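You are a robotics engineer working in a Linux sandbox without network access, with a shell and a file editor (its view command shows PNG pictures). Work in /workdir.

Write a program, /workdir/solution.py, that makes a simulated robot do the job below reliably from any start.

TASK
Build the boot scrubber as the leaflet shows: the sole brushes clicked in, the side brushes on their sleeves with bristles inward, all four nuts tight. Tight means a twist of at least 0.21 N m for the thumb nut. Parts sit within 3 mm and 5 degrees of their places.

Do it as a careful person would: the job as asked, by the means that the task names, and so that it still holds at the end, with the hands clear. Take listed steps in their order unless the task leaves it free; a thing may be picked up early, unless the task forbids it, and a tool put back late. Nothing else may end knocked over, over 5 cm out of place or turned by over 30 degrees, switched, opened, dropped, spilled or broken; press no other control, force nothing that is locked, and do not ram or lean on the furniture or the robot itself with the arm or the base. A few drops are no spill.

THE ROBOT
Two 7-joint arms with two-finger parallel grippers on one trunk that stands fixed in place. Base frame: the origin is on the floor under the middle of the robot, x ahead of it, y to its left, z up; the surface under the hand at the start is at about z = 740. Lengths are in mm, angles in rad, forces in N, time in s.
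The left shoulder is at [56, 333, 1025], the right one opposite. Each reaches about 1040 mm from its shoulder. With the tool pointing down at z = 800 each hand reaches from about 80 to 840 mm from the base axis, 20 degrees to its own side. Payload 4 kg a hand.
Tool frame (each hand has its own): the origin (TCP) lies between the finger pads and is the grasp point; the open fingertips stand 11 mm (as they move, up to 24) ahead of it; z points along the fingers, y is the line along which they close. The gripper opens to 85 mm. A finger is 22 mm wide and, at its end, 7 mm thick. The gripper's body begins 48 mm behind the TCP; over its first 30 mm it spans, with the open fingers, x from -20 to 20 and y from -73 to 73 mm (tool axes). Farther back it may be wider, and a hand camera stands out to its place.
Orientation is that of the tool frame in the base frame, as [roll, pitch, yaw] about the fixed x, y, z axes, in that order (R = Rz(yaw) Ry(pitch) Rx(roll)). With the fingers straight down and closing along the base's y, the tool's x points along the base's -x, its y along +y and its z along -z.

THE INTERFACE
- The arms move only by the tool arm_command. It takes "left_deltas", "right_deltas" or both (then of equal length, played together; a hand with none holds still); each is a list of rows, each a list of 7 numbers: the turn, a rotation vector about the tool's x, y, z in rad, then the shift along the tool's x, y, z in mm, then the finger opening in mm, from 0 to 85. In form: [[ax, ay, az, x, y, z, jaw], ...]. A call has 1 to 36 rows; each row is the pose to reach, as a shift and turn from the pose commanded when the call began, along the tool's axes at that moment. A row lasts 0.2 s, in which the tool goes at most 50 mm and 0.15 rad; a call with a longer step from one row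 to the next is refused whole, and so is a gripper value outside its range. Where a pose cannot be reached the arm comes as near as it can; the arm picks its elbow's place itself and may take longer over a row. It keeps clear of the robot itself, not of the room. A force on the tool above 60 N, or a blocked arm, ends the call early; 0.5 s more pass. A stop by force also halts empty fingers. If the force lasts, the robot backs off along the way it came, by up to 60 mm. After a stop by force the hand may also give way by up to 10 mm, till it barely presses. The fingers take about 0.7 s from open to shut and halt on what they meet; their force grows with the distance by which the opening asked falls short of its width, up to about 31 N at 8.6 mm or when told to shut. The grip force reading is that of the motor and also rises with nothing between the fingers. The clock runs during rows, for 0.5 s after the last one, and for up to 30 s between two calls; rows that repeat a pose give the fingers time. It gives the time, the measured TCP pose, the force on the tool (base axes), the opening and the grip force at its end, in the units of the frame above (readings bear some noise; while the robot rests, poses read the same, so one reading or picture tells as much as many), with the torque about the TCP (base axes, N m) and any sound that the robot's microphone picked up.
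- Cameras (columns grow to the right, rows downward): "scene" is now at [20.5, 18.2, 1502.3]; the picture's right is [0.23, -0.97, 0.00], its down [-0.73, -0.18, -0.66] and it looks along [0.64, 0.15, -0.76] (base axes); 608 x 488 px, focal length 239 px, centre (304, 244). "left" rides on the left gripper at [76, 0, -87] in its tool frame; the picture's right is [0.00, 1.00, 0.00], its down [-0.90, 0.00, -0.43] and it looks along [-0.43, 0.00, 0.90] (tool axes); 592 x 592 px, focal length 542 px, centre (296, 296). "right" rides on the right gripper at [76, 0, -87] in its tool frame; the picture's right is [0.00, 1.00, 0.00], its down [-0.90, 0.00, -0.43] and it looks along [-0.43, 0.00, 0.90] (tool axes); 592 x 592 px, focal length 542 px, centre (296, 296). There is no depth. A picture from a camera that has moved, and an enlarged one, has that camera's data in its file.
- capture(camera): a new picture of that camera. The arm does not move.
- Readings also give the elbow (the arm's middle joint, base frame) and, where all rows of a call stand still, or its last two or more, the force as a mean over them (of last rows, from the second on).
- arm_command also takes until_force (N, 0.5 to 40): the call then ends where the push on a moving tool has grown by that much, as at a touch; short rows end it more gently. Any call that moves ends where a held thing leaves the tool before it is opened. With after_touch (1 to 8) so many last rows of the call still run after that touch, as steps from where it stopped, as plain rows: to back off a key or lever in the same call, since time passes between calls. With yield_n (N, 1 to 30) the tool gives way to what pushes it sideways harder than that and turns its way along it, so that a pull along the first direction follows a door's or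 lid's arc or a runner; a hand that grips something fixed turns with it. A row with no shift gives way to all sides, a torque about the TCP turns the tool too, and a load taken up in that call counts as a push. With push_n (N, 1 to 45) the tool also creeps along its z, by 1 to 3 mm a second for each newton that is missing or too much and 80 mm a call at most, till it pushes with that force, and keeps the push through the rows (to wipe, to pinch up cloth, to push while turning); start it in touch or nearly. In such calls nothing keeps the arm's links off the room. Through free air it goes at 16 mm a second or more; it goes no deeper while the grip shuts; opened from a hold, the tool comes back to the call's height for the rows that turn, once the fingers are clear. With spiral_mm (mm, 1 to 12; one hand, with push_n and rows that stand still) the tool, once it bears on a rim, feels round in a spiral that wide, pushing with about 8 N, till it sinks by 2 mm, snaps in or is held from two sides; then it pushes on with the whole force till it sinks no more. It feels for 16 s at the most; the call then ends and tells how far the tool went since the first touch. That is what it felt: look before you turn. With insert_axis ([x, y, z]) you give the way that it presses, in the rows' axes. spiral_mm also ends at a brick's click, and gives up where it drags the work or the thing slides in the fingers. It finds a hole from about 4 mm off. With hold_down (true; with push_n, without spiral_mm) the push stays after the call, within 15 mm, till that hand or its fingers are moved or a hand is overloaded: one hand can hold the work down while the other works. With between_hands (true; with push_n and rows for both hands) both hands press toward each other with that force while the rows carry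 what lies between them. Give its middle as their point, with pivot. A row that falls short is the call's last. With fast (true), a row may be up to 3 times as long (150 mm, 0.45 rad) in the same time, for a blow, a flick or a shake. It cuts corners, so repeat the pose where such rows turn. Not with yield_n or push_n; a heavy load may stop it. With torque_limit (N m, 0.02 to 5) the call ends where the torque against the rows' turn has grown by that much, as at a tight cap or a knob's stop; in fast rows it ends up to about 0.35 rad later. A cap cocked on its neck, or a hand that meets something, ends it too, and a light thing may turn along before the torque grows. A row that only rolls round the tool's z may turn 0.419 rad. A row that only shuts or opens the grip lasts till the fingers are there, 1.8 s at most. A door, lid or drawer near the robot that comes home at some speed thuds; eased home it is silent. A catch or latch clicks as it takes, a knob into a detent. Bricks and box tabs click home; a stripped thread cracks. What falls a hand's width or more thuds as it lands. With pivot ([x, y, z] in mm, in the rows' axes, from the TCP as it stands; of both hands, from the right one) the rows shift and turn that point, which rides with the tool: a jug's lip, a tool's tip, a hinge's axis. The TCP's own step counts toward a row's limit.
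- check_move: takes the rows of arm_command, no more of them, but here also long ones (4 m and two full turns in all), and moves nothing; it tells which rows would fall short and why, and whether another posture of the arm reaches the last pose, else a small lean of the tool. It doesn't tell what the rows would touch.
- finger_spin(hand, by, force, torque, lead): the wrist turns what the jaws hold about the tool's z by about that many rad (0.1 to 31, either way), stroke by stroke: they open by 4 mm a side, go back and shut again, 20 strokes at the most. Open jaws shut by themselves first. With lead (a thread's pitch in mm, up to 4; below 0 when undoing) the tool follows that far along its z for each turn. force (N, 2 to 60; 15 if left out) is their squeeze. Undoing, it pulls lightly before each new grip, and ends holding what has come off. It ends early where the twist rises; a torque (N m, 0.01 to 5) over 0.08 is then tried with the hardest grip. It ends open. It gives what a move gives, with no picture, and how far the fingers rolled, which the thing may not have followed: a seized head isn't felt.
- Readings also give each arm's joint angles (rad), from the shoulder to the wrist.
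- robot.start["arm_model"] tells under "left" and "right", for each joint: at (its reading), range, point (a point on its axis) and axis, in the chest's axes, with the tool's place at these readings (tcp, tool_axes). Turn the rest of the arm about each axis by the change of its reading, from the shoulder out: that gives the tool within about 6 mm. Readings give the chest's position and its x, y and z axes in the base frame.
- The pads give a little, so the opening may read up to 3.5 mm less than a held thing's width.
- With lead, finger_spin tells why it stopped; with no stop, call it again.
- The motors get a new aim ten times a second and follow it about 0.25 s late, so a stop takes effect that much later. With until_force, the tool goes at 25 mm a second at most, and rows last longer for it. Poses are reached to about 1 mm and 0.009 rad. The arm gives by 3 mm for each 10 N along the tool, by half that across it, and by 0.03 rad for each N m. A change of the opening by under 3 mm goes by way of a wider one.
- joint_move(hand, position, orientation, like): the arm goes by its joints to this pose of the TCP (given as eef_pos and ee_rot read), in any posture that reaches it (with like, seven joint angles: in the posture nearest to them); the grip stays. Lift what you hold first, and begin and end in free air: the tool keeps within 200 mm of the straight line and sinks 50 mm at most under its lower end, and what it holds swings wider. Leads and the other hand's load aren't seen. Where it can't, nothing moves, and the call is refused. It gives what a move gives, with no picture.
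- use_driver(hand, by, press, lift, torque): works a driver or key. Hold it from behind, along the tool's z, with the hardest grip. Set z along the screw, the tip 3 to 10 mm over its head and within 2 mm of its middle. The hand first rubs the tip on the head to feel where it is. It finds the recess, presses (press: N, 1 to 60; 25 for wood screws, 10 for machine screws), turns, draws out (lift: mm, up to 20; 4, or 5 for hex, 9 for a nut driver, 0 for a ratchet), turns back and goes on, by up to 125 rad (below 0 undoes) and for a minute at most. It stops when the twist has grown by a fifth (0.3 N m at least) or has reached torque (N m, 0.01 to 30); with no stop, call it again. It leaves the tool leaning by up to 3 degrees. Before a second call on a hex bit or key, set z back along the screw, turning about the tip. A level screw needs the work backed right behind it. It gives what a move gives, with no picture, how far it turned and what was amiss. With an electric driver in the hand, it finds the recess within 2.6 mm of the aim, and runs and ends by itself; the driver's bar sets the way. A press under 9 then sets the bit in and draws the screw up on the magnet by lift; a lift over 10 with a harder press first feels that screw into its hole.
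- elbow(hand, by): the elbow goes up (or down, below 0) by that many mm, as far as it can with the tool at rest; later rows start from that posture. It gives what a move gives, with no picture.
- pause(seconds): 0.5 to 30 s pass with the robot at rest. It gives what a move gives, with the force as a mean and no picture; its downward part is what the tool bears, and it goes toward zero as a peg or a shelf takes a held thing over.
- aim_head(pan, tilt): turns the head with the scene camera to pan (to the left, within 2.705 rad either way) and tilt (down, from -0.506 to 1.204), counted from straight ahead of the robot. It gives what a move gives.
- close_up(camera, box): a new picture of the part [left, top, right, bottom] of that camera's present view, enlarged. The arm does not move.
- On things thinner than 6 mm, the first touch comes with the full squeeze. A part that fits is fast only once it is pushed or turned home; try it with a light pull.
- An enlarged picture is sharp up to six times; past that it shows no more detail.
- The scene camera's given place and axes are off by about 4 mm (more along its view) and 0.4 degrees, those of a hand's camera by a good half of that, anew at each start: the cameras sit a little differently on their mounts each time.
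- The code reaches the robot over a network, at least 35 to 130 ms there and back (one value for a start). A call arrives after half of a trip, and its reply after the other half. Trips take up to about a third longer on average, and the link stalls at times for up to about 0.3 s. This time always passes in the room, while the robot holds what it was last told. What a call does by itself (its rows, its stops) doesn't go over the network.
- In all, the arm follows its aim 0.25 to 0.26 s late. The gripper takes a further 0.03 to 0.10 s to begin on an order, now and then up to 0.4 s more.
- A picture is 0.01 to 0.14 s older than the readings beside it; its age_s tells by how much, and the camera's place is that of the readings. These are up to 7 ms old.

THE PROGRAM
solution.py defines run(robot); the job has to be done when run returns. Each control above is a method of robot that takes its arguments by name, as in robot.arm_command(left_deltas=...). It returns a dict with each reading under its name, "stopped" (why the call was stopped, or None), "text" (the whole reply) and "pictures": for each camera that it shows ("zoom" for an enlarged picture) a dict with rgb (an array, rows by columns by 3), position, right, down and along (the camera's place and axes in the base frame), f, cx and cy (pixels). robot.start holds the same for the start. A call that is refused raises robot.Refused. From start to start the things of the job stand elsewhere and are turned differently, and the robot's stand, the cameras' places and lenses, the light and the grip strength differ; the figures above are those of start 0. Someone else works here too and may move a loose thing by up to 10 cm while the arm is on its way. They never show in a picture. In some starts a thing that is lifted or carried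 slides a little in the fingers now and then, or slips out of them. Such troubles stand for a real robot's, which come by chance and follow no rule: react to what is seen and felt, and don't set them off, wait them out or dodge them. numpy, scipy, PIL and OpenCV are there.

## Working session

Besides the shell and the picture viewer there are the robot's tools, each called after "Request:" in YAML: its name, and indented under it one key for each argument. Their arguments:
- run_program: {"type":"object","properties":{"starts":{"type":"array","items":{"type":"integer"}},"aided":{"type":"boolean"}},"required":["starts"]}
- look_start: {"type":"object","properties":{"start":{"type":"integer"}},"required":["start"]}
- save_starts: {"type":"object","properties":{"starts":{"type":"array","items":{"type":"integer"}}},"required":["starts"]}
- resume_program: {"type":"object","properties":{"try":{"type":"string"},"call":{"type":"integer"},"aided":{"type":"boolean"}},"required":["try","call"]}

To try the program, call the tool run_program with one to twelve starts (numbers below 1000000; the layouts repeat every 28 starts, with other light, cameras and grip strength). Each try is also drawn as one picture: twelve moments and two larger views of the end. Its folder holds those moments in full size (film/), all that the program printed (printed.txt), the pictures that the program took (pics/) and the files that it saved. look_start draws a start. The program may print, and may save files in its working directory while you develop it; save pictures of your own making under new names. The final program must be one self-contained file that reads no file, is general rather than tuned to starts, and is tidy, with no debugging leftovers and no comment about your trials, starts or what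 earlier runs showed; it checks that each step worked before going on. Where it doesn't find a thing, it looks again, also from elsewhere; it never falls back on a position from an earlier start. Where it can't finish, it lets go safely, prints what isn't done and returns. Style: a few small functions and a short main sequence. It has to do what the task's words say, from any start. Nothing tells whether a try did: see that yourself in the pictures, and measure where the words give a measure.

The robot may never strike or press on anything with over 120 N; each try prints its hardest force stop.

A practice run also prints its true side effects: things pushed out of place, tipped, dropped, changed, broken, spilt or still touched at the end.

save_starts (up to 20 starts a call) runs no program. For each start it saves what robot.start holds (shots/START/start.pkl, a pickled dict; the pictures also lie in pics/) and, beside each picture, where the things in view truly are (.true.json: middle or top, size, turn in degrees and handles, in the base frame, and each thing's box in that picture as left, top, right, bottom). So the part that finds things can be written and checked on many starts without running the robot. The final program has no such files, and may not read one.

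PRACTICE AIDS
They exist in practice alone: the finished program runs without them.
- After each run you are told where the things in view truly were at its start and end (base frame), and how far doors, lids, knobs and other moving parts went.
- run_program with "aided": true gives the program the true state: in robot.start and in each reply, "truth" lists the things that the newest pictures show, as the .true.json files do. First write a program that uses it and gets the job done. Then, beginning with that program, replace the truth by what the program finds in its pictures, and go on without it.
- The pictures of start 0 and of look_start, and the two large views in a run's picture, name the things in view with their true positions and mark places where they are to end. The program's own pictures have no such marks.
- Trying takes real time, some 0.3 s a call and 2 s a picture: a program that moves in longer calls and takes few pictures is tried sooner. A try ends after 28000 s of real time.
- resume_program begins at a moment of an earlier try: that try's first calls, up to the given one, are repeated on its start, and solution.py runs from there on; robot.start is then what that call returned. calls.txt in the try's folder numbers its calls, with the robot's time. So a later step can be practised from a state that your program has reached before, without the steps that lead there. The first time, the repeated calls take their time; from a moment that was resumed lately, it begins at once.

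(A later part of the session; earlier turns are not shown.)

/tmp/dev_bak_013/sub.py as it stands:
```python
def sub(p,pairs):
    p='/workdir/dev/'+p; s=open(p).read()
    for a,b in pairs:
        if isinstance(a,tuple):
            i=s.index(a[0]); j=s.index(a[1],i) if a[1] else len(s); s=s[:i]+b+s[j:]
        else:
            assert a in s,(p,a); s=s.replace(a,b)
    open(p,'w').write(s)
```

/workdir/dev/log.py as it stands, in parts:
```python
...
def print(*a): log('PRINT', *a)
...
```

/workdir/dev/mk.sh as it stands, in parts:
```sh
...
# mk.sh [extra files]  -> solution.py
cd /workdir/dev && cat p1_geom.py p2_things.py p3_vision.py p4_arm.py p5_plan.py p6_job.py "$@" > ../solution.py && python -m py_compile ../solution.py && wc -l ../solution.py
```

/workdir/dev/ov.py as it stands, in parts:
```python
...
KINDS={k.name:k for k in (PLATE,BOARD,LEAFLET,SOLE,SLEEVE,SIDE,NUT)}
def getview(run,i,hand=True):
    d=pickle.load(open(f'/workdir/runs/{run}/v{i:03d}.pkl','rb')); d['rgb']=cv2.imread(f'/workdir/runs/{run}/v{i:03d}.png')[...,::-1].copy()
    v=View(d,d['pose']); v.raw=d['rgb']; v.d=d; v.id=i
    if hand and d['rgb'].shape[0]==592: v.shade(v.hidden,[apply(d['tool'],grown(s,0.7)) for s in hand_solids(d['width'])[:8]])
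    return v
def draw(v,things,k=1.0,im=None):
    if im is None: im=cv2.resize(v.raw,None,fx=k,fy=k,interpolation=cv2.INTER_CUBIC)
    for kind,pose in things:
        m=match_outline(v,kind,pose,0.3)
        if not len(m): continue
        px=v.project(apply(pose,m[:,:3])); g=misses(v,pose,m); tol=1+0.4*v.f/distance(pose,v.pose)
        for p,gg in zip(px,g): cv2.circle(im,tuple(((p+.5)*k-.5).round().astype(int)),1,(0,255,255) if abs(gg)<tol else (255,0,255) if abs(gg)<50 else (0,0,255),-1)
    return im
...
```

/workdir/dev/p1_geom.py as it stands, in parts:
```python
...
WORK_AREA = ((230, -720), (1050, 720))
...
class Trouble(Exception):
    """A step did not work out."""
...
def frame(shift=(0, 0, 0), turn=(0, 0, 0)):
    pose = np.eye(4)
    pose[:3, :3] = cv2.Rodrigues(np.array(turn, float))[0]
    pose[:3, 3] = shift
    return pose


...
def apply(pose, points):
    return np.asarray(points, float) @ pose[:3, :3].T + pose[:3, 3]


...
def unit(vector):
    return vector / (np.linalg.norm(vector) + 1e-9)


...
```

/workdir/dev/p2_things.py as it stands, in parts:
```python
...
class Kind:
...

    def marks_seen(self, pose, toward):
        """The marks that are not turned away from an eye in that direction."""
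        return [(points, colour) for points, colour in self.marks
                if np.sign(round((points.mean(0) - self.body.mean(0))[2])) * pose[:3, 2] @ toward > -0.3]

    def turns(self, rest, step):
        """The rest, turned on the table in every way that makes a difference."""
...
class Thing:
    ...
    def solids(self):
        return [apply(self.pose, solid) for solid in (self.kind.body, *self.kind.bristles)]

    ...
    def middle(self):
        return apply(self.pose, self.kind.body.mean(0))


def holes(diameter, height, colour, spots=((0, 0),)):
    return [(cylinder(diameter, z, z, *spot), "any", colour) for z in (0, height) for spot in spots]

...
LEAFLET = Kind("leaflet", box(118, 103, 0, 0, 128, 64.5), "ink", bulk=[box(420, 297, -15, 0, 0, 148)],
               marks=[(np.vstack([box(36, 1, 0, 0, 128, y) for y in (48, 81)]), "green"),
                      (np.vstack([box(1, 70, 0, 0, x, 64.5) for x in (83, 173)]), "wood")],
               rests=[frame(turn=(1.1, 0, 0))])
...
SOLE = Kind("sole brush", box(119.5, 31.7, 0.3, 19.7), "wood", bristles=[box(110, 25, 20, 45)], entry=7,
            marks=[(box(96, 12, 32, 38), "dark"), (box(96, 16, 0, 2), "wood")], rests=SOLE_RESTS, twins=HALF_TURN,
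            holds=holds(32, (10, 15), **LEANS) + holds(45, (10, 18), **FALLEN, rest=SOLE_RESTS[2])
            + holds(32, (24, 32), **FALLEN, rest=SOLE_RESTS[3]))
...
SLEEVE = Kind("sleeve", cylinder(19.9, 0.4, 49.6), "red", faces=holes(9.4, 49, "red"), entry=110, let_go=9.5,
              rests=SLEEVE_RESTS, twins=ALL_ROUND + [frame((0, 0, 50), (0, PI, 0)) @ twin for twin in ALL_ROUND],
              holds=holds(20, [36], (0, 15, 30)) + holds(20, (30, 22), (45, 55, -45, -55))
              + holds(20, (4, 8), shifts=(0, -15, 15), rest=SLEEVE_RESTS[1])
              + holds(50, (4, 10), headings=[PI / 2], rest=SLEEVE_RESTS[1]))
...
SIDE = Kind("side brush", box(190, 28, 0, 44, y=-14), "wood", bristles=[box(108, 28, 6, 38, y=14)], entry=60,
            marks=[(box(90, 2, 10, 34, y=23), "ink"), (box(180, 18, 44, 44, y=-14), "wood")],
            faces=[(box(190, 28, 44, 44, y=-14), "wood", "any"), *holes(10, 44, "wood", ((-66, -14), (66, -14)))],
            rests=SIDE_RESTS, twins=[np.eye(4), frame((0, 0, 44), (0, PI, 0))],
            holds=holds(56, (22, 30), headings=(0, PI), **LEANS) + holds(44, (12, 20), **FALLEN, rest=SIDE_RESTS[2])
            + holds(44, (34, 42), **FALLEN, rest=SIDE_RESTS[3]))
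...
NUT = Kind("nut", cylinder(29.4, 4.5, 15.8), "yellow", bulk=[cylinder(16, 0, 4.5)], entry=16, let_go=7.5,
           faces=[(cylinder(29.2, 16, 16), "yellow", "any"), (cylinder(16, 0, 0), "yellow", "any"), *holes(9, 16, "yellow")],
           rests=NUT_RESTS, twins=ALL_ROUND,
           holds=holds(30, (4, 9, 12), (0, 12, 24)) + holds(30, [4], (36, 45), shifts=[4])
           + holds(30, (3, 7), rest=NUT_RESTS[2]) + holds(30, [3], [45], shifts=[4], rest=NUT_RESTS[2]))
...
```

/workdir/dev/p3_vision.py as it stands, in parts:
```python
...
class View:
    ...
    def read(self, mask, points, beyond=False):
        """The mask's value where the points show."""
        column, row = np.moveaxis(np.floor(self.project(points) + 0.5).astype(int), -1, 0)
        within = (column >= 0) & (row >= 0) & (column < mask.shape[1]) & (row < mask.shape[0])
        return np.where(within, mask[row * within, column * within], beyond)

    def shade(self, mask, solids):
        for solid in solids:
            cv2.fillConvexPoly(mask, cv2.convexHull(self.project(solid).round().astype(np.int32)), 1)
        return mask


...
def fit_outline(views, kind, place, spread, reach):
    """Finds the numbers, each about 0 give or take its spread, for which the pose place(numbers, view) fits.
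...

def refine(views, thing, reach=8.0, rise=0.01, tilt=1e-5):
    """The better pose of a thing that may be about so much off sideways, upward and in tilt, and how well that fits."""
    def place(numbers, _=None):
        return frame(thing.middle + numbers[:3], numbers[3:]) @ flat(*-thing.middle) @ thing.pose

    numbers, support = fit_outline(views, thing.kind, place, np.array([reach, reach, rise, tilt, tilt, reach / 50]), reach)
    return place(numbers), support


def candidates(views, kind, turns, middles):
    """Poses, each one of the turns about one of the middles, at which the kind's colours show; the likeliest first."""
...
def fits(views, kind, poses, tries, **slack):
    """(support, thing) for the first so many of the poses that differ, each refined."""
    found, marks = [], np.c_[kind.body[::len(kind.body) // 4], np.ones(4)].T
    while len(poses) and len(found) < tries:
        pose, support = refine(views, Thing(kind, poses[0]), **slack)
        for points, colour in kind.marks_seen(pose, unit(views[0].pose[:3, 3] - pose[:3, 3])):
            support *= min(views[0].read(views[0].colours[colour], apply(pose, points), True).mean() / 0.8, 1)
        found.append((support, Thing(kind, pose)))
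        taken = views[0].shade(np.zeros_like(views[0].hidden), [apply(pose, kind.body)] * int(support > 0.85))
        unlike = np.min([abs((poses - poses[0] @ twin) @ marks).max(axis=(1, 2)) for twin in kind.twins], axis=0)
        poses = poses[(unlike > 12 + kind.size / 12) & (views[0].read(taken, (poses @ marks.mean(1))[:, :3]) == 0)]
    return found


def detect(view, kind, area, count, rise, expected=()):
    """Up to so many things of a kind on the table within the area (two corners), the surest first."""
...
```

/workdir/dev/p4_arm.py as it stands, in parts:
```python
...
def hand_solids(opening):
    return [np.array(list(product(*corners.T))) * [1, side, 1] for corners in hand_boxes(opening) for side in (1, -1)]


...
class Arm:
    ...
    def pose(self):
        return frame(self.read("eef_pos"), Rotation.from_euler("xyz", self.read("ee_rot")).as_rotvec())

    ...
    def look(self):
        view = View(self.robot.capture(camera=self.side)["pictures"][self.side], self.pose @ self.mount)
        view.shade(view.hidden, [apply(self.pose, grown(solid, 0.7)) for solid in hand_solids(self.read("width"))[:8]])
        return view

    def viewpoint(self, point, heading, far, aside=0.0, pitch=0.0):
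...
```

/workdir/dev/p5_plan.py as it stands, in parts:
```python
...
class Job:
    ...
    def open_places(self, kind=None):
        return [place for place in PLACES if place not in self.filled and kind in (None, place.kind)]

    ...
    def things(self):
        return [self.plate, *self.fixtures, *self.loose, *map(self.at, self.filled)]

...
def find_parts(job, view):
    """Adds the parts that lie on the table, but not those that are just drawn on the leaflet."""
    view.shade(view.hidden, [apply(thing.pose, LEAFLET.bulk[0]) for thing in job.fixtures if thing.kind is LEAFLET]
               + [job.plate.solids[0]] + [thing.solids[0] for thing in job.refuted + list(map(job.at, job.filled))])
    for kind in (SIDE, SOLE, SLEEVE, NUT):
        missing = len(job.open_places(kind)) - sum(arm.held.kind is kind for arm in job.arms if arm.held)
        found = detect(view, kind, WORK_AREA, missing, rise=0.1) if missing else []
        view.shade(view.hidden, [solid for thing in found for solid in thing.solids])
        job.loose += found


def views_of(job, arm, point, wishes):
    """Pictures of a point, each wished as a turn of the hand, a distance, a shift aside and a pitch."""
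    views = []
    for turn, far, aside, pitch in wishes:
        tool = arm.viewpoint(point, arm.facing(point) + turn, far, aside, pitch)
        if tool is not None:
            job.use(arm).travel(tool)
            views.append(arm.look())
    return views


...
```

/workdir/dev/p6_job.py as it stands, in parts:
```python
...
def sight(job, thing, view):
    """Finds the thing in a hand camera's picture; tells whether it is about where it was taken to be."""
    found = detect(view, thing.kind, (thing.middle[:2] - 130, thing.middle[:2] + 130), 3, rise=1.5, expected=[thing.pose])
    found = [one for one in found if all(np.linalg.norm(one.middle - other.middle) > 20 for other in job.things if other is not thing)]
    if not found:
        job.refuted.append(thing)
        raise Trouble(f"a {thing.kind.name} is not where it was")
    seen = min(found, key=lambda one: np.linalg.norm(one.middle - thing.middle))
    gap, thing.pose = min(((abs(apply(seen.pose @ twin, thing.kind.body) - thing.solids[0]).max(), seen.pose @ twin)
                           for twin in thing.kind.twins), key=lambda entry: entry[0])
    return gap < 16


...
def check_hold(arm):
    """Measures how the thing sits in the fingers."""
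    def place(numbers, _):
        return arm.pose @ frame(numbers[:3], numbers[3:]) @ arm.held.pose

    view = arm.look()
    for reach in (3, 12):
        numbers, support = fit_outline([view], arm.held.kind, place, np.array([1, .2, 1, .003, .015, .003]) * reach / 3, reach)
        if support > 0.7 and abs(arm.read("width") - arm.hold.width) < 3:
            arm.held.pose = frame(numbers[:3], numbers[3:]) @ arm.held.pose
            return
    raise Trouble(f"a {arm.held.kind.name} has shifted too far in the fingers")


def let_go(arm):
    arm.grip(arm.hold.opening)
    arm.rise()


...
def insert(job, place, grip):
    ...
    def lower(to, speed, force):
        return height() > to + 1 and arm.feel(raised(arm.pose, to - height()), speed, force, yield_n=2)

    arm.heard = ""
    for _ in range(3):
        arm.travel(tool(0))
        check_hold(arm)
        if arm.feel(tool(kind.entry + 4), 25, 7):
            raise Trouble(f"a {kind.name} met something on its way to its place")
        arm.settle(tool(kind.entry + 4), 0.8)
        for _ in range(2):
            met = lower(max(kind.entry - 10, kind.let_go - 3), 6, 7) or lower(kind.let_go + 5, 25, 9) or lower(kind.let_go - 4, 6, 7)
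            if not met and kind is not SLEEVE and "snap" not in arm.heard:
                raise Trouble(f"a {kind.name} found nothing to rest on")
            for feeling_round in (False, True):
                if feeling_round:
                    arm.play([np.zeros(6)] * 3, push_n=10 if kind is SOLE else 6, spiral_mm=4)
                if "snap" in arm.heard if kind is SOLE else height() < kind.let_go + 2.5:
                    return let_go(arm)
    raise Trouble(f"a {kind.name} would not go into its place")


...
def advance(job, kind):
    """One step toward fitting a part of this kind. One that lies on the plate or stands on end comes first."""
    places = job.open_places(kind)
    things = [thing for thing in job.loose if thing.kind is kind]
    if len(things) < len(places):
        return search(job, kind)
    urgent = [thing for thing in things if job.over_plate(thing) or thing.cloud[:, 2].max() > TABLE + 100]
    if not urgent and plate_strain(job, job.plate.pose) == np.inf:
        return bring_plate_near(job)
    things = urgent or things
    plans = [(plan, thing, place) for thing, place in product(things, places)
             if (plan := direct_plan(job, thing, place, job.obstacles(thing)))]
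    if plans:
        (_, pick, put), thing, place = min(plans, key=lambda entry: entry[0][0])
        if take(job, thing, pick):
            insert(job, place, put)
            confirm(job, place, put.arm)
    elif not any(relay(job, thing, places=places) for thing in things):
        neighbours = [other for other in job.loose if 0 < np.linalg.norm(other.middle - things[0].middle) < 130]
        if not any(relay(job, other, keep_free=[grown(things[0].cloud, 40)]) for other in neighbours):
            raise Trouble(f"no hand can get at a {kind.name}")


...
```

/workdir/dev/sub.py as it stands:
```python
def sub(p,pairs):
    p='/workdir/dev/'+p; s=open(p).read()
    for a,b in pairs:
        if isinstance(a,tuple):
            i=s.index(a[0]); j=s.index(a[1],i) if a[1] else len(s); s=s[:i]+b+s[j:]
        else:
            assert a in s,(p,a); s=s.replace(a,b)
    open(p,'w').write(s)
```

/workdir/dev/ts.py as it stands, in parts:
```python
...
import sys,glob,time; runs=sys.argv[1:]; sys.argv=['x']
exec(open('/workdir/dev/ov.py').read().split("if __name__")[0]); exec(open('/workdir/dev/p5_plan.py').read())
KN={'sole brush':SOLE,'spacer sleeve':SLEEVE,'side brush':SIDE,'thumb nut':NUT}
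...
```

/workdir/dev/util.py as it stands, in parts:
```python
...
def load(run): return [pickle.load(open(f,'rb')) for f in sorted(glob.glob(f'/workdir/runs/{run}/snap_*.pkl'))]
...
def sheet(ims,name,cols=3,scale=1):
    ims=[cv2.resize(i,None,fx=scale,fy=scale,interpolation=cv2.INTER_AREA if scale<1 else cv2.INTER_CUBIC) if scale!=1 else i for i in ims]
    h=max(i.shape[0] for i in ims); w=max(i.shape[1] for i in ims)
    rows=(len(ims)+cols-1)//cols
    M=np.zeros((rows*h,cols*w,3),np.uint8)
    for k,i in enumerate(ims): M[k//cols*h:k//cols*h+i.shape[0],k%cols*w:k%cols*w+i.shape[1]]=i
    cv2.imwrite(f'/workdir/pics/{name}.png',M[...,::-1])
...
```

```bash
cd /workdir && for r in 015_start0 015_start9 015_start4; do echo == $r; grep -m1 -B9 "TROUBLE a sole brush is not" runs/$r/log.txt | cut -c1-220; done; echo; grep -m1 -B22 "TROUBLE a side brush found" runs/015_start1/log.txt | cut -c1-220; echo;  grep -m1 -B9 "TROUBLE a nut found" runs/015_start0/log.txt | cut -c1-220
```

```text
== 015_start0
  242.6    fit sole brush [26] sup 0.98 [0.26, -0.542, 3.086, -0.0, 0.0, 0.001]
  242.6  > check_plate
  242.6     fit plate [26] sup 0.91 [0.287, 0.183, 0.0, 0.0, -0.0, 0.002]
  242.6 > relay <sole brush [375.36 351.32 740.  ] y93.93 t0>
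  242.6  > take <sole brush [375.36 351.32 740.  ] y93.93 t0> <right c1.3 hold [ 4.9  0.  33. ] h-0.0 l[ 0. 12.]>
  245.5   . #134 l arm_c 3  [478.6  78.5 978.9] h91.5 l[ 0.2 -0.1] F [0.6, -0.8, 0.4] w 45.4 q [0.2, 0.6, -0.6, 1.4, 0.3, 1.3, 0.7]
  250.8   . #136 l arm_c 18  [401.3 640.  999.3] h-137.6 l[-0.4 -0.2] F [1.0, -1.1, 0.2] w 45.4 q [-0.7, 0.4, 0.0, 1.5, -0.0, 1.2, 0.0]
  257.5   . #138 r arm_c 24  [377.4 316.7 913.9] h-86.1 l[ 0.2 11.9] F [-0.3, 0.0, 0.2] w 45.2 q [0.9, 1.1, -0.8, 0.7, 0.6, 1.3, 0.3]
  258.6     detect sole brush 27 0 [1.0, 1.0, 0.69, 0.57, 0.33, 0.29, 0.27, 0.22, 0.17]
  258.6   !! TROUBLE a sole brush is not where it was
== 015_start9
  250.2  . #130 l arm_c 1  [593.2  29.6 917.1] h85.7 l[-0.1 -0.1] F [0.0, -0.5, -1.0] w 45.1 q [0.3, 0.9, -0.4, 1.0, 0.3, 1.3, 1.0]
  251.3    fit sole brush [26] sup 0.98 [0.005, -0.895, 3.825, -0.0, 0.0, -0.0]
  251.3  > check_plate
  251.3     fit plate [26] sup 0.93 [0.021, 0.116, 0.0, -0.0, 0.0, 0.001]
  251.3 > take <sole brush [363.85  29.56 740.  ] y78.36 t0> <right c0.3 hold [ 0.   0.  33.5] h-0.0 l[0. 0.]>
  254.2  . #134 l arm_c 4  [478.5  31.4 979.9] h85.7 l[ 0.2 -0.1] F [0.5, -0.4, -0.2] w 45.1 q [0.4, 0.6, -0.4, 1.3, 0.2, 1.3, 0.8]
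  259.8  . #136 l arm_c 19  [400.4 639.7 998.5] h-137.4 l[-0.3 -0.3] F [0.8, 0.8, 0.3] w 45.1 q [-0.5, 0.4, 0.3, 1.5, -0.1, 1.2, 0.1]
  265.8  . #138 r arm_c 17  [364.3  28.4 916.8] h-101.7 l[0.1 0.2] F [0.0, 0.0, -0.5] w 45.3 q [0.4, 0.6, -0.7, 1.6, 0.4, 1.1, 0.1]
  266.9    detect sole brush 27 1 [0.99, 0.99, 0.87, 0.82, 0.71, 0.71, 0.64, 0.59, 0.44, 0.4, 0.36, 0.26, 0.11, 0.1]
  266.9  !! TROUBLE a sole brush is not where it was
== 015_start4
  144.8     <nut [ 726.18 -371.51  740.  ] y3.80 t0>
  144.8     <nut [ 750.4  -511.81  740.  ] y-2.10 t0>
  144.8     <nut [ 784.04 -262.02  740.  ] y-1.27 t0>
  144.8 extent [ 457.83 -646.88 1067.07  601.83] filled 0
  144.8 > bring_plate_near
  144.8  > relay <sole brush [488.63 -18.39 740.  ] y100.72 t0>
  144.8   > take <sole brush [488.63 -18.39 740.  ] y100.72 t0> <left c0.4 hold [ 0.   0.  33.5] h-0.0 l[0. 0.]>
  176.4    . #82 l arm_c 17  [488.3 -20.3 914.3] h100.7 l[-0.2  0.2] F [0.6, 0.4, 0.8] w 44.8 q [0.6, 0.7, -0.1, 1.3, 0.1, 1.2, 0.6]
  177.6      detect sole brush 19 0 [0.98, 0.98, 0.86, 0.37, 0.35, 0.27, 0.19, 0.17, 0.13, 0.13]
  177.6    !! TROUBLE a sole brush is not where it was

  746.8    fit sleeve [61] sup 0.85 [0.137, 0.333, 0.553, -0.0, 0.0, 0.006]
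  746.8  > check_plate
  746.8     fit plate [61] sup 0.98 [-0.708, -0.093, -0.0, -0.0, -0.0, 0.0]
  746.8 > take <side brush [ 604.35 -541.66  740.  ] y16.36 t0> <right c0.3 hold [ 0.   0.  41.8] h180.0 l[0. 0.]>
  751.2  . #412 r arm_c 14  [ 602.8 -541.1  916.2] h-163.8 l[0.1 0.1] F [0.7, -0.3, 0.5] w 69.4 q [-0.6, 0.8, -0.4, 1.2, 0.3, 1.2, 0.5]
  752.3    detect side brush 62 1 [1.0, 1.0, 0.49, 0.43, 0.34, 0.29, 0.28, 0.13, 0.07]
  755.5  . #415 r arm_c 4  [ 604.  -540.3  830.7] h-163.8 l[0.1 0.1] F [-0.4, 0.4, -0.5] w 69.4 q [-0.6, 0.9, -0.4, 1.3, 0.3, 1.1, 0.4]
  756.6    fit side brush [62, 63] sup 1.00 [-0.081, -0.001, 0.084, -0.0, 0.0, 0.0]
  757.8  . #418 r arm_c 1  [ 604.8 -540.8  823.4] h-163.9 l[0.1 0.1] F [0.0, 1.1, 0.2] w 69.4 q [-0.6, 0.9, -0.4, 1.3, 0.3, 1.0, 0.4]
  761.2  . #420 r arm_c 9 {'until_force': 8} [ 604.  -540.6  780.4] h-163.8 l[ 0.1 -0. ] F [1.0, -0.9, 0.5] w 69.4 q [-0.5, 0.9, -0.3, 1.3, 0.3, 0.9, 0.4]
  762.9  . #421 r arm_c 1  [ 603.7 -541.   780.6] h-163.9 l[-0.3 -0.1] F [-1.1, 0.0, 0.4] w 56.0 q [-0.5, 0.9, -0.3, 1.3, 0.3, 0.9, 0.4]
  764.8  . #422 r arm_c 7  [ 604.1 -540.2  916.1] h-163.8 l[-0.2 -0.1] F [0.2, 0.1, -1.3] w 56.0 q [-0.6, 0.8, -0.4, 1.2, 0.3, 1.2, 0.5]
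  765.9 > insert <side brush [-78.   0.  59.] y-90.00 t0> <right c0.3 hold [ 0.   0.  41.8] h180.0 l[0. 0.]>
  768.5  . #424 r arm_c 10  [ 581.5 -180.6  916.2] h178.8 l[-0.1 -0.1] F [-0.5, 0.6, -1.4] w 56.0 q [0.1, 0.7, -0.3, 1.3, 0.2, 1.2, -0.5]
  769.6  > check_hold right
  769.6     fit side brush [64] sup 0.97 [0.149, 0.16, -0.705, 0.002, 0.011, -0.003]
  769.6      held dev [ 0.15  0.16 -0.7 ] [ 0.09  0.64 -0.18]
  771.0  . #427 r arm_c 3 {'until_force': 7} [ 583.6 -180.8  903.7] h178.1 l[-0.3 -0.1] F [-0.1, -0.6, -2.0] w 56.0 q [0.1, 0.7, -0.3, 1.3, 0.2, 1.1, -0.5]
  771.8  . #428 r arm_c 1  [ 582.4 -181.3  903.8] h178.2 l[ 0.2 -0.9] F [-0.1, 0.8, -1.0] w 56.0 q [0.1, 0.7, -0.3, 1.3, 0.2, 1.1, -0.5]
  775.8  . #430 r arm_c 12 {'until_force': 7} [ 582.4 -180.6  890.2] h178.2 l[ 0.2 -0.9] F [0.2, 0.0, -1.9] w 56.0 q [0.1, 0.7, -0.3, 1.4, 0.2, 1.1, -0.5]
  778.3  . #431 r arm_c 10 {'until_force': 9} [ 582.2 -181.5  844.6] h178.2 l[ 0.1 -0.9] F [-0.8, 0.5, -1.9] w 56.0 q [0.1, 0.8, -0.3, 1.4, 0.2, 1.0, -0.5]
  780.5  . #432 r arm_c 8 {'until_force': 7} [ 582.2 -181.1  839.6] h178.1 l[-0.1 -0.1] F [-0.9, -0.4, 4.3] w 56.0 q [0.1, 0.8, -0.3, 1.4, 0.2, 1.0, -0.5]
  780.5  !! TROUBLE a side brush found nothing to rest on

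 1208.2 > insert <nut [-92. -66. 103.] y-0.00 t0> <left c0.6 hold [ 0.   0.  27.7] h-0.0 l[0. 0.]>
 1209.8  . #651 l arm_c 4  [567.6 -18.5 899.2] h-178.0 l[ 0. -0.] F [-0.6, -0.2, -1.3] w 29.1 q [0.6, 0.8, 0.1, 1.0, -0.1, 1.3, -0.6]
 1210.8  > check_hold left
 1210.8     fit nut [105] sup 0.78 [-0.8, 0.171, 0.243, -0.002, 0.008, -0.0]
 1210.8      held dev [-0.8   0.17  0.24] [-0.11  0.46 -0.  ]
 1212.2  . #654 l arm_c 2 {'until_force': 7} [570.3 -18.5 891.9] h-178.4 l[ 0.  -0.5] F [-0.8, 0.7, -0.4] w 29.1 q [0.6, 0.9, 0.1, 1.0, -0.1, 1.3, -0.6]
 1213.0  . #655 l arm_c 1  [569.  -18.7 890.4] h-178.4 l[ 0.  -0.5] F [1.3, -0.1, -0.3] w 29.1 q [0.6, 0.9, 0.1, 1.0, -0.1, 1.3, -0.6]
 1217.0  . #657 l arm_c 12 {'until_force': 7} [568.6 -18.2 877.7] h-178.6 l[ 0.  -0.4] F [-0.9, -0.1, 2.6] w 28.5 q [0.6, 0.9, 0.1, 1.0, -0.1, 1.2, -0.6]
 1218.2  . #658 l arm_c 3 {'until_force': 7} [568.6 -18.2 877.7] h-178.7 l[ 0.  -0.4] F [-1.7, 1.4, 6.6] w 28.5 q [0.6, 0.9, 0.1, 1.0, -0.1, 1.2, -0.6]
 1218.2  !! TROUBLE a nut found nothing to rest on
```

```bash
cd /workdir && python - <<'EOF'
exec(open('dev/sub.py').read())
sub('p3_vision.py',[('''        for points, colour in kind.marks_seen(pose, unit(views[0].pose[:3, 3] - pose[:3, 3])):
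            support *= min(views[0].read(views[0].colours[colour], apply(pose, points), True).mean() / 0.8, 1)
''','')])
EOF
cat > dev/thv.py <<'EOF'
"""thv.py run...: re-run the hand-view detections of logged runs against the truth"""
import sys,glob,time; runs=sys.argv[1:]; sys.argv=['x']
exec(open('/workdir/dev/ov.py').read().split("if __name__")[0])
KN={'sole brush':SOLE,'spacer sleeve':SLEEVE,'side brush':SIDE,'thumb nut':NUT}
MID={SOLE:(0,0,22.5),SLEEVE:(0,0,25),SIDE:(0,0,22),NUT:(0,0,8)}
def rank(t): return int(np.argmin([min(np.linalg.norm((r@w)[2,:3]-t.pose[2,:3]) for w in t.kind.twins) for r in t.kind.rests]))
for run in runs:
    F=pickle.load(open(f'/workdir/runs/{run}/fits.pkl','rb')); seen=set(); n=0; out=[]
    for f in F:
        if not f['det'] or len(f['ids'])>1 or f['ids'][0] in seen or KINDS.get(f['kind']) not in MID: continue
        i=f['ids'][0]; seen.add(i); v=getview(run,i)
        if v.raw.shape[0]!=592: continue
        kind=KINDS[f['kind']]; c=apply(f['poses'][0],MID[kind]); T=[t for t in v.d['truth'] if KN.get(t['name']) is kind]
        if not T: continue
        t=min(T,key=lambda t:np.linalg.norm(t['centre']-c))
        found=detect(v,kind,(c[:2]-130,c[:2]+130),3,1.5); n+=1
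        if not found: out.append(f"\n  v{i} {kind.name} NONE {t['centre']} tilt {t['tilt']}"); continue
        th=min(found,key=lambda th:np.linalg.norm(apply(th.pose,MID[kind])-t['centre'])); e=np.linalg.norm(apply(th.pose,MID[kind])-t['centre'])
        false=[apply(o.pose,MID[kind]).round().tolist() for o in found if min(np.linalg.norm(apply(o.pose,MID[kind])-u['centre']) for u in T)>15]
        if e>3.5 or rank(th) or false: out.append(f"\n  v{i} {kind.name} e{e:.0f} r{rank(th)} {t['centre']} tilt {t['tilt']} {'FALSE' if false else ''} {false or ''}")
    print(run,n,*out,flush=True)
EOF
(python dev/thv.py 015_start0 015_start1 015_start4 013_start22 > /tmp/a.txt 2>&1; python dev/ts.py 011_start2:16 013_start1:2 >> /tmp/a.txt) & (python dev/thv.py 015_start18 015_start9 015_start26 013_start13 013_start26 > /tmp/b.txt 2>&1; python dev/ts.py 013_start13:16 013_start22:16 >>/tmp/b.txt); wait; cat /tmp/a.txt /tmp/b.txt
```

```text
015_start0 24 
  v23 sole brush e12 r0 [484.0, 403.0, 762.0] tilt 0 FALSE [[452.0, 467.0, 762.0]] 
  v32 sole brush NONE [378.0, 351.0, 762.0] tilt 0 
  v40 sole brush e0 r0 [715.0, -225.0, 763.0] tilt 0 FALSE [[598.0, -155.0, 762.0]]
015_start1 17 
  v23 sole brush e1 r0 [454.0, 215.0, 762.0] tilt 0 FALSE [[531.0, 305.0, 763.0]]
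015_start4 1
013_start22 32 
  v28 sole brush e12 r0 [509.0, 238.0, 762.0] tilt 0   
  v83 side brush NONE [593.0, 391.0, 774.0] tilt 7 
  v88 side brush NONE [495.0, -7.0, 821.0] tilt 1 
  v95 side brush NONE [495.0, -7.0, 821.0] tilt 1 
  v96 side brush NONE [495.0, -7.0, 821.0] tilt 1 
  v101 side brush NONE [495.0, -7.0, 821.0] tilt 1 
  v108 side brush NONE [495.0, -7.0, 821.0] tilt 1 
  v109 side brush NONE [495.0, -7.0, 821.0] tilt 1 
  v111 side brush NONE [593.0, 391.0, 774.0] tilt 7 
  v112 side brush NONE [593.0, 391.0, 774.0] tilt 7 
  v114 side brush e8 r0 [593.0, 391.0, 774.0] tilt 7   
  v115 side brush e6 r0 [593.0, 391.0, 774.0] tilt 7  
011_start2 16 31s 2 13 
013_start1 2 31s 2 13 
015_start18 17 
  v55 sleeve e2 r1 [508.0, 374.0, 750.0] tilt 90  
015_start9 7
015_start26 6 
  v44 sole brush e9 r0 [468.0, -95.0, 763.0] tilt 0  
013_start13 16 
  v19 sole brush e11 r0 [467.0, 293.0, 762.0] tilt 0   
  v43 sleeve e5 r1 [483.0, 525.0, 750.0] tilt 90  
013_start26 48 
  v19 sole brush e8 r0 [509.0, -85.0, 762.0] tilt 0   
  v43 sole brush e12 r0 [681.0, -574.0, 763.0] tilt 0 FALSE [[538.0, -634.0, 763.0]] 
  v57 sole brush e9 r0 [601.0, -78.0, 772.0] tilt 0   
  v59 sole brush NONE [626.0, -207.0, 772.0] tilt 0 
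  v61 sole brush e10 r0 [626.0, -207.0, 772.0] tilt 0   
  v62 sole brush e10 r0 [626.0, -207.0, 772.0] tilt 0   
  v63 sole brush NONE [626.0, -207.0, 772.0] tilt 0 
  v64 sole brush e9 r0 [626.0, -207.0, 772.0] tilt 0   
  v65 sole brush e9 r0 [601.0, -78.0, 772.0] tilt 0   
  v68 sole brush e327 r2 [589.0, -10.0, 762.0] tilt 180 FALSE [[696.0, 299.0, 756.0], [693.0, 316.0, 763.0]] 
  v69 sole brush e328 r2 [589.0, -10.0, 762.0] tilt 180 FALSE [[701.0, 299.0, 756.0]] 
  v71 sole brush e326 r3 [589.0, -10.0, 762.0] tilt 180 FALSE [[669.0, 306.0, 763.0]] 
  v72 sole brush NONE [589.0, -10.0, 762.0] tilt 180 
  v77 sole brush e10 r0 [601.0, -78.0, 772.0] tilt 0   
  v79 sole brush NONE [626.0, -207.0, 772.0] tilt 0 
  v81 sole brush NONE [626.0, -207.0, 772.0] tilt 0 
  v82 sole brush e10 r0 [626.0, -207.0, 772.0] tilt 0   
  v83 sole brush NONE [626.0, -207.0, 772.0] tilt 0 
  v84 sole brush e9 r0 [626.0, -207.0, 772.0] tilt 0   
  v85 sole brush e20 r0 [601.0, -78.0, 772.0] tilt 0 FALSE [[584.0, -81.0, 763.0]] 
  v88 sole brush e317 r2 [589.0, -10.0, 762.0] tilt 180 FALSE [[659.0, 299.0, 756.0]] 
  v89 sole brush NONE [589.0, -10.0, 762.0] tilt 180 
  v91 sole brush e325 r3 [589.0, -10.0, 762.0] tilt 180 FALSE [[662.0, 306.0, 763.0]] 
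  v92 sole brush NONE [589.0, -10.0, 762.0] tilt 180 
  v97 sole brush e9 r0 [601.0, -78.0, 772.0] tilt 0   
  v99 sole brush NONE [626.0, -207.0, 772.0] tilt 0 
  v101 sole brush NONE [626.0, -207.0, 772.0] tilt 0 
  v102 sole brush e10 r0 [626.0, -207.0, 772.0] tilt 0   
  v103 sole brush NONE [626.0, -207.0, 772.0] tilt 0 
  v104 sole brush e9 r0 [626.0, -207.0, 772.0] tilt 0   
  v105 sole brush e9 r0 [601.0, -78.0, 772.0] tilt 0   
  v108 sole brush e320 r2 [589.0, -10.0, 762.0] tilt 180 FALSE [[671.0, 299.0, 756.0], [693.0, 316.0, 762.0]] 
  v109 sole brush NONE [589.0, -10.0, 762.0] tilt 180 
  v111 sole brush e325 r3 [589.0, -10.0, 762.0] tilt 180 FALSE [[662.0, 306.0, 763.0], [671.0, 321.0, 756.0]] 
  v112 sole brush NONE [589.0, -10.0, 762.0] tilt 180 
  v117 sole brush e9 r0 [626.0, -207.0, 772.0] tilt 0   
  v119 sole brush e387 r3 [626.0, -207.0, 772.0] tilt 0 FALSE [[503.0, -574.0, 763.0]] 
  v121 sole brush e10 r0 [626.0, -207.0, 772.0] tilt 0   
  v122 sole brush e18 r0 [626.0, -207.0, 772.0] tilt 0 FALSE [[611.0, -207.0, 763.0]] 
  v124 sole brush e10 r0 [626.0, -207.0, 772.0] tilt 0   
  v125 sole brush NONE [626.0, -207.0, 772.0] tilt 0 
  v128 sole brush NONE [589.0, -10.0, 762.0] tilt 180 
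  v129 sole brush NONE [589.0, -10.0, 762.0] tilt 180 
  v131 sole brush e324 r3 [589.0, -10.0, 762.0] tilt 180 FALSE [[662.0, 306.0, 762.0]] 
  v132 sole brush NONE [589.0, -10.0, 762.0] tilt 180
013_start13 16 32s 2 13 slee[481. 527. 750.]r1e3 
013_start22 16 31s 2 13 
```

```bash
cd /workdir && cat > /tmp/d3.py <<'EOF'
import sys,time; sys.argv=['x']
exec(open('/workdir/dev/ov.py').read().split("if __name__")[0])
ims=[];ms=[]
for run,i,c in (('015_start0',23,(484,403)),('015_start0',32,(378,351)),('015_start0',40,(715,-225)),('013_start22',28,(509,238)),('013_start13',19,(467,293)),('015_start1',23,(454,215))):
    v=getview(run,i); c=np.array(c)
    found=detect(v,SOLE,(c-130,c+130),3,1.5)
    im=draw(v,[(SOLE,t.pose) for t in found]); ims.append(cv2.resize(im,(440,440)))
    t=min([t for t in v.d['truth'] if t['name']=='sole brush'],key=lambda t:np.linalg.norm(t['centre'][:2]-c))
    print(run,i,{k:t[k] for k in t if k in('centre','turn_deg','yaw','yaw_deg')},[(t.pose[:3,3].round(1),round(float(refine([v],t,1,1.5)[1]),2)) for t in found])
    m=np.dstack([v.colours['wood']*200,v.colours['dark']*200,v.hidden*200]).astype(np.uint8); ms.append(cv2.resize(m,(440,440)))
sheet(ims[:3]+ms[:3]+ims[3:],'ov',3)
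EOF
python /tmp/d3.py
```

```text
015_start0 23 {'centre': [484.0, 403.0, 762.0], 'yaw': -174.0} [(array([483.6, 402.6, 740.1]), 0.99), (array([377.3, 351. , 739.1]), 0.81)]
015_start0 32 {'centre': [378.0, 351.0, 762.0], 'yaw': 94.0} [(array([445.5, 490.9, 756.2]), 0.75)]
015_start0 40 {'centre': [715.0, -225.0, 763.0], 'yaw': 30.0} [(array([ 715.3, -224.8,  740.3]), 1.0), (array([ 597.7, -155.1,  784.8]), 0.83)]
013_start22 28 {'centre': [509.0, 238.0, 762.0], 'yaw': 65.0} [(array([509.5, 239.1, 740. ]), 1.0)]
013_start13 19 {'centre': [467.0, 293.0, 762.0], 'yaw': -117.0} [(array([467. , 293.4, 739.9]), 0.99)]
015_start1 23 {'centre': [454.0, 215.0, 762.0], 'yaw': 156.0} [(array([454.1, 214.8, 739.9]), 1.0), (array([530.7, 305.3, 785.2]), 0.81)]
```

View /workdir/pics/ov.png

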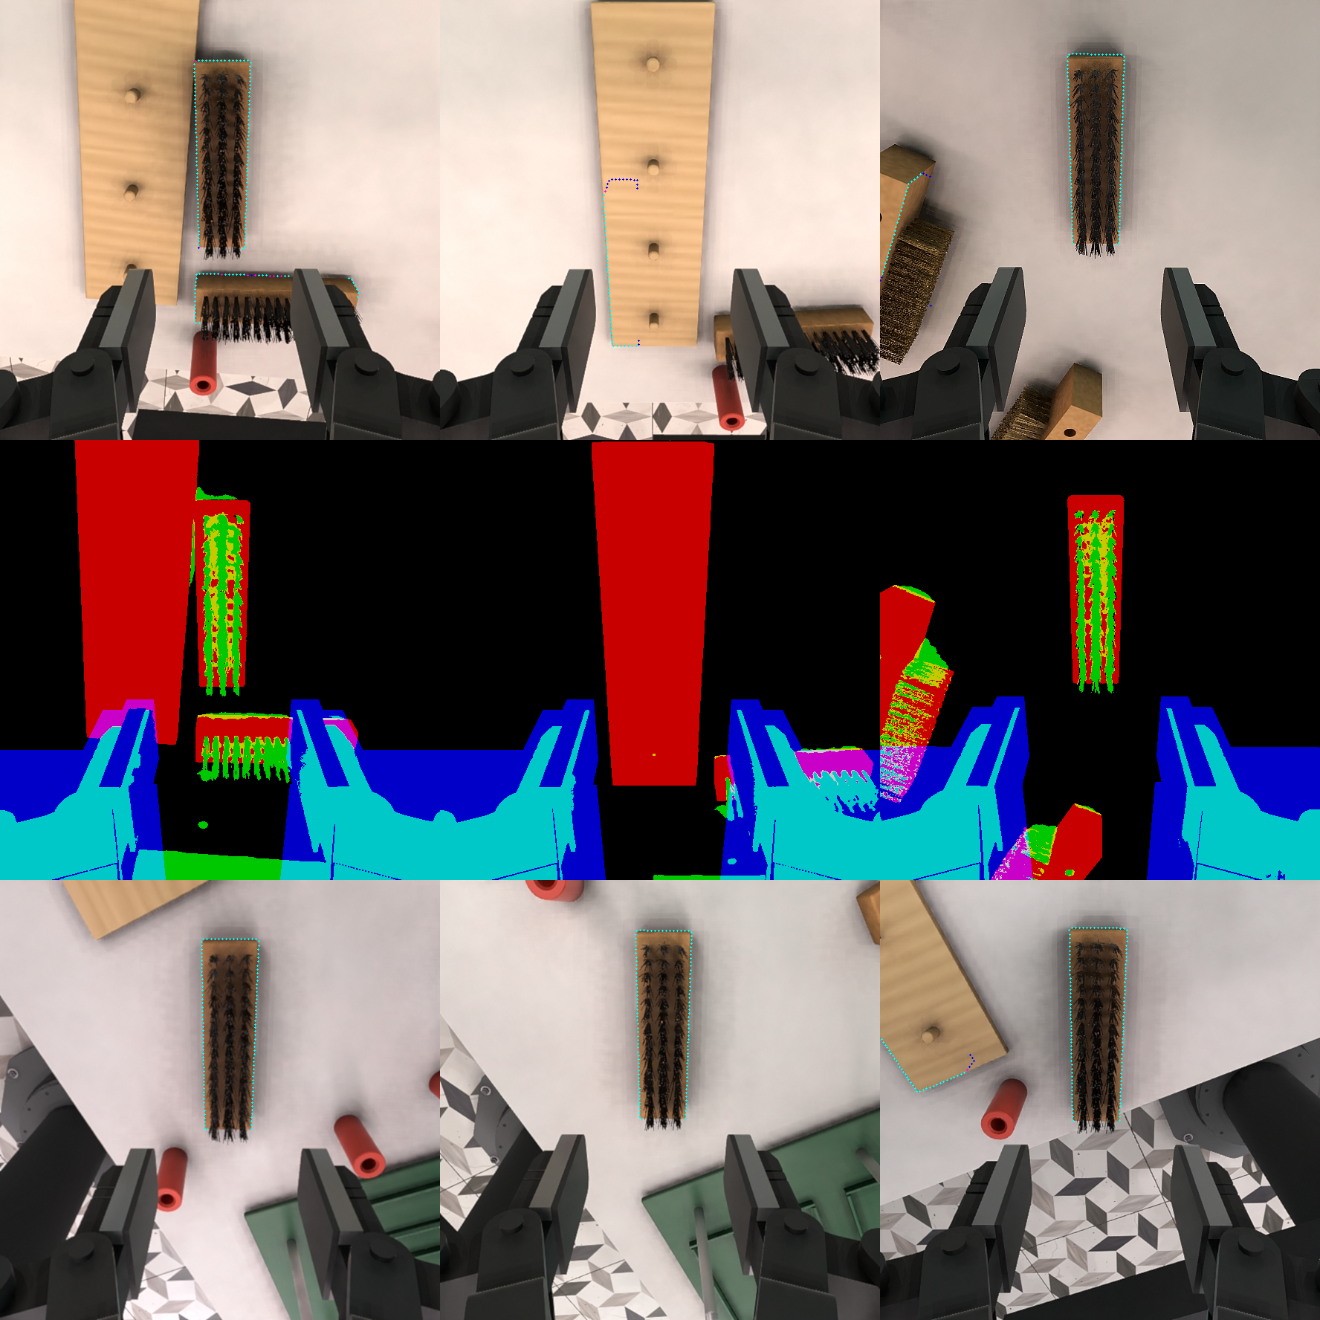

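```bash
cd /workdir && python - <<'EOF'
exec(open('dev/sub.py').read())
sub('p2_things.py',[('''    def marks_seen(self, pose, toward):
        """The marks that are not turned away from an eye in that direction."""
        return [(points, colour) for points, colour in self.marks
                if np.sign(round((points.mean(0) - self.body.mean(0))[2])) * pose[:3, 2] @ toward > -0.3]
''','''    def marks_seen(self, pose, toward):
        """The marks that are not turned away from an eye in that direction."""
        return [(points, colour) for points, colour in self.marks
                if np.sign(round((points.mean(0) - self.body.mean(0))[2])) * pose[:3, 2] @ toward > -0.3]
''')])
sub('p3_vision.py',[('pose, support = refine(views, Thing(kind, poses[0]), **slack)','pose, support = refine(views, Thing(kind, poses[0]), max(2 * kind.grain, 8), **slack)'),
('def refine(views, thing, reach=8.0,','def refine(views, thing, reach,')])
sub('p4_arm.py',[('''hand_solids(self.read("width"))[:8]])
''','''hand_solids(self.read("width"))[:8]])
        view.colours["dark"] &= view.hidden == 0
''')])
sub('p5_plan.py',[(('''    view.shade(view.hidden, [apply(thing.pose, LEAFLET.bulk[0])''','''def views_of'''),
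'''    view.shade(view.hidden, [apply(thing.pose, LEAFLET.bulk[0]) for thing in job.fixtures if thing.kind is LEAFLET]
               + [thing.solids[0] for thing in (job.plate, *map(job.at, job.filled))])
    for kind in (SIDE, SOLE, SLEEVE, NUT):
        missing = len(job.open_places(kind)) - sum(arm.held.kind is kind for arm in job.arms if arm.held)
        refuted = [thing for thing in job.refuted if thing.kind is kind]
        found = detect(view, kind, WORK_AREA, missing + len(refuted), rise=0.1) if missing else []
        found = [thing for thing in found if all(thing.gap(other) > 12 for other in refuted)][:missing]
        view.shade(view.hidden, [solid for thing in found for solid in thing.solids])
        job.loose += found


''')])
sub('p2_things.py',[('''        return apply(self.pose, self.kind.body.mean(0))
''','''        return apply(self.pose, self.kind.body.mean(0))

    def gap(self, other):
        return np.linalg.norm(self.middle - other.middle)
''')])
sub('p6_job.py',[(('''    found = detect(view, thing.kind, (thing.middle''','''    gap, thing.pose'''),
'''    found = detect(view, thing.kind, (thing.middle[:2] - 40, thing.middle[:2] + 40), 2, rise=1.5, expected=[thing.pose])
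    seen = next((one for one in found if min(job.loose, key=one.gap) is thing), None)
    if seen is None:
        job.refuted.append(thing)
        raise Trouble(f"a {thing.kind.name} is not where it was")
'''),
(('''    view = arm.look()
    for reach in (3, 12):''','''def let_go'''),
'''    view, spread = arm.look(), np.array([1, 0.2, 1, 0.003, 0.015, 0.003]) / 3
    tried = [fit_outline([view], arm.held.kind, place, spread * reach, reach) for reach in (3, 14)]
    numbers, support = tried[int(tried[1][1] > tried[0][1] + 0.04)]
    if support < 0.7 or abs(arm.read("width") - arm.hold.width) > 3:
        raise Trouble(f"a {arm.held.kind.name} has shifted too far in the fingers")
    arm.held.pose = frame(numbers[:3], numbers[3:]) @ arm.held.pose


'''),
('''            met = lower(max(kind.entry - 10, kind.let_go - 3), 6, 7) or lower(kind.let_go + 5, 25, 9) or lower(kind.let_go - 4, 6, 7)
            if not met and kind is not SLEEVE and "snap" not in arm.heard:
''','''            if not (lower(max(kind.entry - 10, kind.let_go), 6, 7) or lower(kind.let_go + 5, 25, 9) or lower(kind.let_go - 10, 6, 6)):
'''),
('if 0 < np.linalg.norm(other.middle - things[0].middle) < 130]','if 0 < other.gap(things[0]) < 130]')])
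sub('ov.py',[("hand_solids(d['width'])[:8]])","hand_solids(d['width'])[:8]]); v.colours['dark']&=v.hidden==0")])
sub('thv.py',[("found=detect(v,kind,(c[:2]-130,c[:2]+130),3,1.5); n+=1","c=c+np.random.randn(3)*4; found=detect(v,kind,(c[:2]-40,c[:2]+40),2,1.5); n+=1"),
("if not T: continue","if not T or np.linalg.norm(v.d['tool'][:2,3]-c[:2])>130 or abs(v.d['tool'][2,3]-915)>12: continue")])
EOF
grep -A12 "> insert <sleeve" runs/015_start1/log.txt | sed -n 1,13p | cut -c1-170
(python dev/thv.py 015_start0 015_start1 015_start4 013_start22 > /tmp/a.txt 2>&1; python dev/ts.py 011_start2:16 013_start1:2 015_start9:16 >> /tmp/a.txt) & (python dev/thv.py 015_start18 015_start9 015_start26 013_start13 013_start26 > /tmp/b.txt 2>&1; python dev/ts.py 013_start13:16 013_start22:16 015_start18:16 >>/tmp/b.txt); wait; cat /tmp/a.txt /tmp/b.txt
```

```text
  505.8 > insert <sleeve [-92.  66.   9.] y-0.00 t0> <right c1.0 hold [ 0.   0.  60.3] h-0.0 l[0. 0.]>
  507.8  . #257 r arm_c 6  [ 517.7 -192.7  933.9] h-159.1 l[-0.   0.1] F [0.1, 0.2, -0.8] w 19.7 q [-0.1, 0.6, -0.6, 1.6, 0.3, 1.1, -0.2]
  508.8  > check_hold right
  508.8     fit sleeve [44] sup 1.00 [-0.785, -0.004, 0.597, 0.003, -0.002, -0.0]
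  508.8      held dev [-0.79 -0.    0.6 ] [ 0.15 -0.11 -0.  ]
  510.2  . #260 r arm_c 3 {'until_force': 7} [ 516.  -193.2  923.7] h-159.1 l[-0.   0.1] F [-0.1, 0.0, 0.3] w 19.7 q [-0.1, 0.6, -0.6, 1.6, 0.3, 1.1, -0.2]
  511.0  . #261 r arm_c 1  [ 518.  -192.5  924.3] h-159.1 l[-0.5 -0. ] F [0.1, -1.0, -0.4] w 19.7 q [-0.1, 0.6, -0.6, 1.6, 0.4, 1.1, -0.2]
  515.0  . #263 r arm_c 12 {'until_force': 7} [ 517.2 -192.4  909.8] h-159.1 l[-0.5 -0.3] F [-2.9, -0.9, 0.1] w 19.7 q [-0.1, 0.6, -0.6, 1.6, 0.4, 1.1, -0.2]
  519.2  . #264 r arm_c 18 {'until_force': 9} [ 517.  -192.6  824.6] h-159.2 l[-0.5 -0.2] F [-3.9, -1.8, 1.3] w 19.7 q [-0.0, 0.7, -0.5, 1.7, 0.4, 0.8, -0.3]
  521.4  . #265 r arm_c 8 {'until_force': 7} [ 516.7 -192.7  815.8] h-159.2 l[-0.5 -0.2] F [-3.1, -2.5, 1.3] w 19.7 q [-0.0, 0.7, -0.5, 1.7, 0.4, 0.8, -0.3]
  522.8  . #266 r arm_c 1  [ 516.8 -192.7  815.7] h-159.1 l[-0.5 -0. ] F [-1.2, -0.4, -0.4] w 32.7 q [-0.0, 0.7, -0.5, 1.7, 0.4, 0.8, -0.3]
  524.5  . #267 r arm_c 5  [ 517.3 -191.8  897. ] h-159.1 l[-0.5 -0. ] F [0.4, 0.2, -0.1] w 32.7 q [-0.0, 0.6, -0.5, 1.6, 0.4, 1.0, -0.2]
  525.5 > confirm <sleeve [-92.  66.   9.] y-0.00 t0> right
015_start0 24 
  v32 sole brush NONE [378.0, 351.0, 762.0] tilt 0 
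  v37 sole brush NONE [378.0, 351.0, 762.0] tilt 0
015_start1 17
015_start4 1
013_start22 23 
  v83 side brush NONE [593.0, 391.0, 774.0] tilt 7 
  v115 side brush e9 r0 [593.0, 391.0, 774.0] tilt 7  
011_start2 16 28s 2 13 
013_start1 2 24s 2 13 
015_start9 16 23s 2 13 slee[600. 418. 765.]r0e11 
015_start18 16
015_start9 7 
  v54 sole brush e9 r0 [366.0, 29.0, 762.0] tilt 0   
  v63 sole brush e8 r0 [366.0, 29.0, 762.0] tilt 0  
015_start26 6 
  v44 sole brush e22 r3 [468.0, -95.0, 763.0] tilt 0 FALSE [[468.0, -95.0, 741.0]] 
  v59 sole brush e20 r3 [679.0, 123.0, 762.0] tilt 0 FALSE [[679.0, 123.0, 742.0]]
013_start13 15 
  v19 sole brush e9 r0 [467.0, 293.0, 762.0] tilt 0  
013_start26 5
013_start13 16 30s 2 13 slee[481. 527. 750.]r1e3 
013_start22 16 26s 2 13 
015_start18 16 24s 2 13 slee[506. 376. 750.]r1e3 
```

```bash
cd /workdir && cat > /tmp/d3.py <<'EOF'
import sys,time; sys.argv=['x']
exec(open('/workdir/dev/ov.py').read().split("if __name__")[0])
ims=[];ms=[]
for run,i,c in (('015_start9',54,(366,29)),('015_start26',44,(468,-95)),('013_start13',19,(467,293))):
    v=getview(run,i); c=np.array(c); worst=None
    for k in range(6):
        cc=c+np.random.randn(2)*4; area=(cc-40,cc+40); kind=SOLE
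        grid = np.mgrid[area[0][0]:area[1][0]:kind.grain, area[0][1]:area[1][1]:kind.grain, 750:751].reshape(3, -1).T
        poses=candidates([v],SOLE,SOLE.turns(np.eye(4),.09),grid); fs=fits([v],SOLE,poses,6,rise=1.5)
        print(run,i,(poses[0][:2,3]-c).round(),[(round(float(s),2),(t.pose[:3,3]-[*c,740]).round(1).tolist()) for s,t in fs])
        if worst is None or fs[0][0]<worst[0]: worst=fs[0]
    ims.append(draw(v,[(SOLE,worst[1].pose)]))
sheet(ims,'ov',3)
EOF
python /tmp/d3.py
```

```text
015_start9 54 [-4. -3.] [(0.97, [0.2, 0.3, -0.3])]
015_start9 54 [-4. -8.] [(0.85, [-1.5, -8.4, 0.1])]
015_start9 54 [-3. -1.] [(0.98, [0.2, 0.3, -0.3])]
015_start9 54 [-2.  4.] [(0.97, [0.2, 0.3, -0.3])]
015_start9 54 [ -6. -11.] [(0.86, [-1.5, -8.4, 0.1])]
015_start9 54 [4. 1.] [(0.99, [0.2, 0.3, -0.3])]Traceback (most recent call last):
  File "/tmp/d3.py", line 10, in <module>
    print(run,i,(poses[0][:2,3]-c).round(),[(round(float(s),2),(t.pose[:3,3]-[*c,740]).round(1).tolist()) for s,t in fs])
                 ~~~~~^^^
IndexError: index 0 is out of bounds for axis 0 with size 0
```

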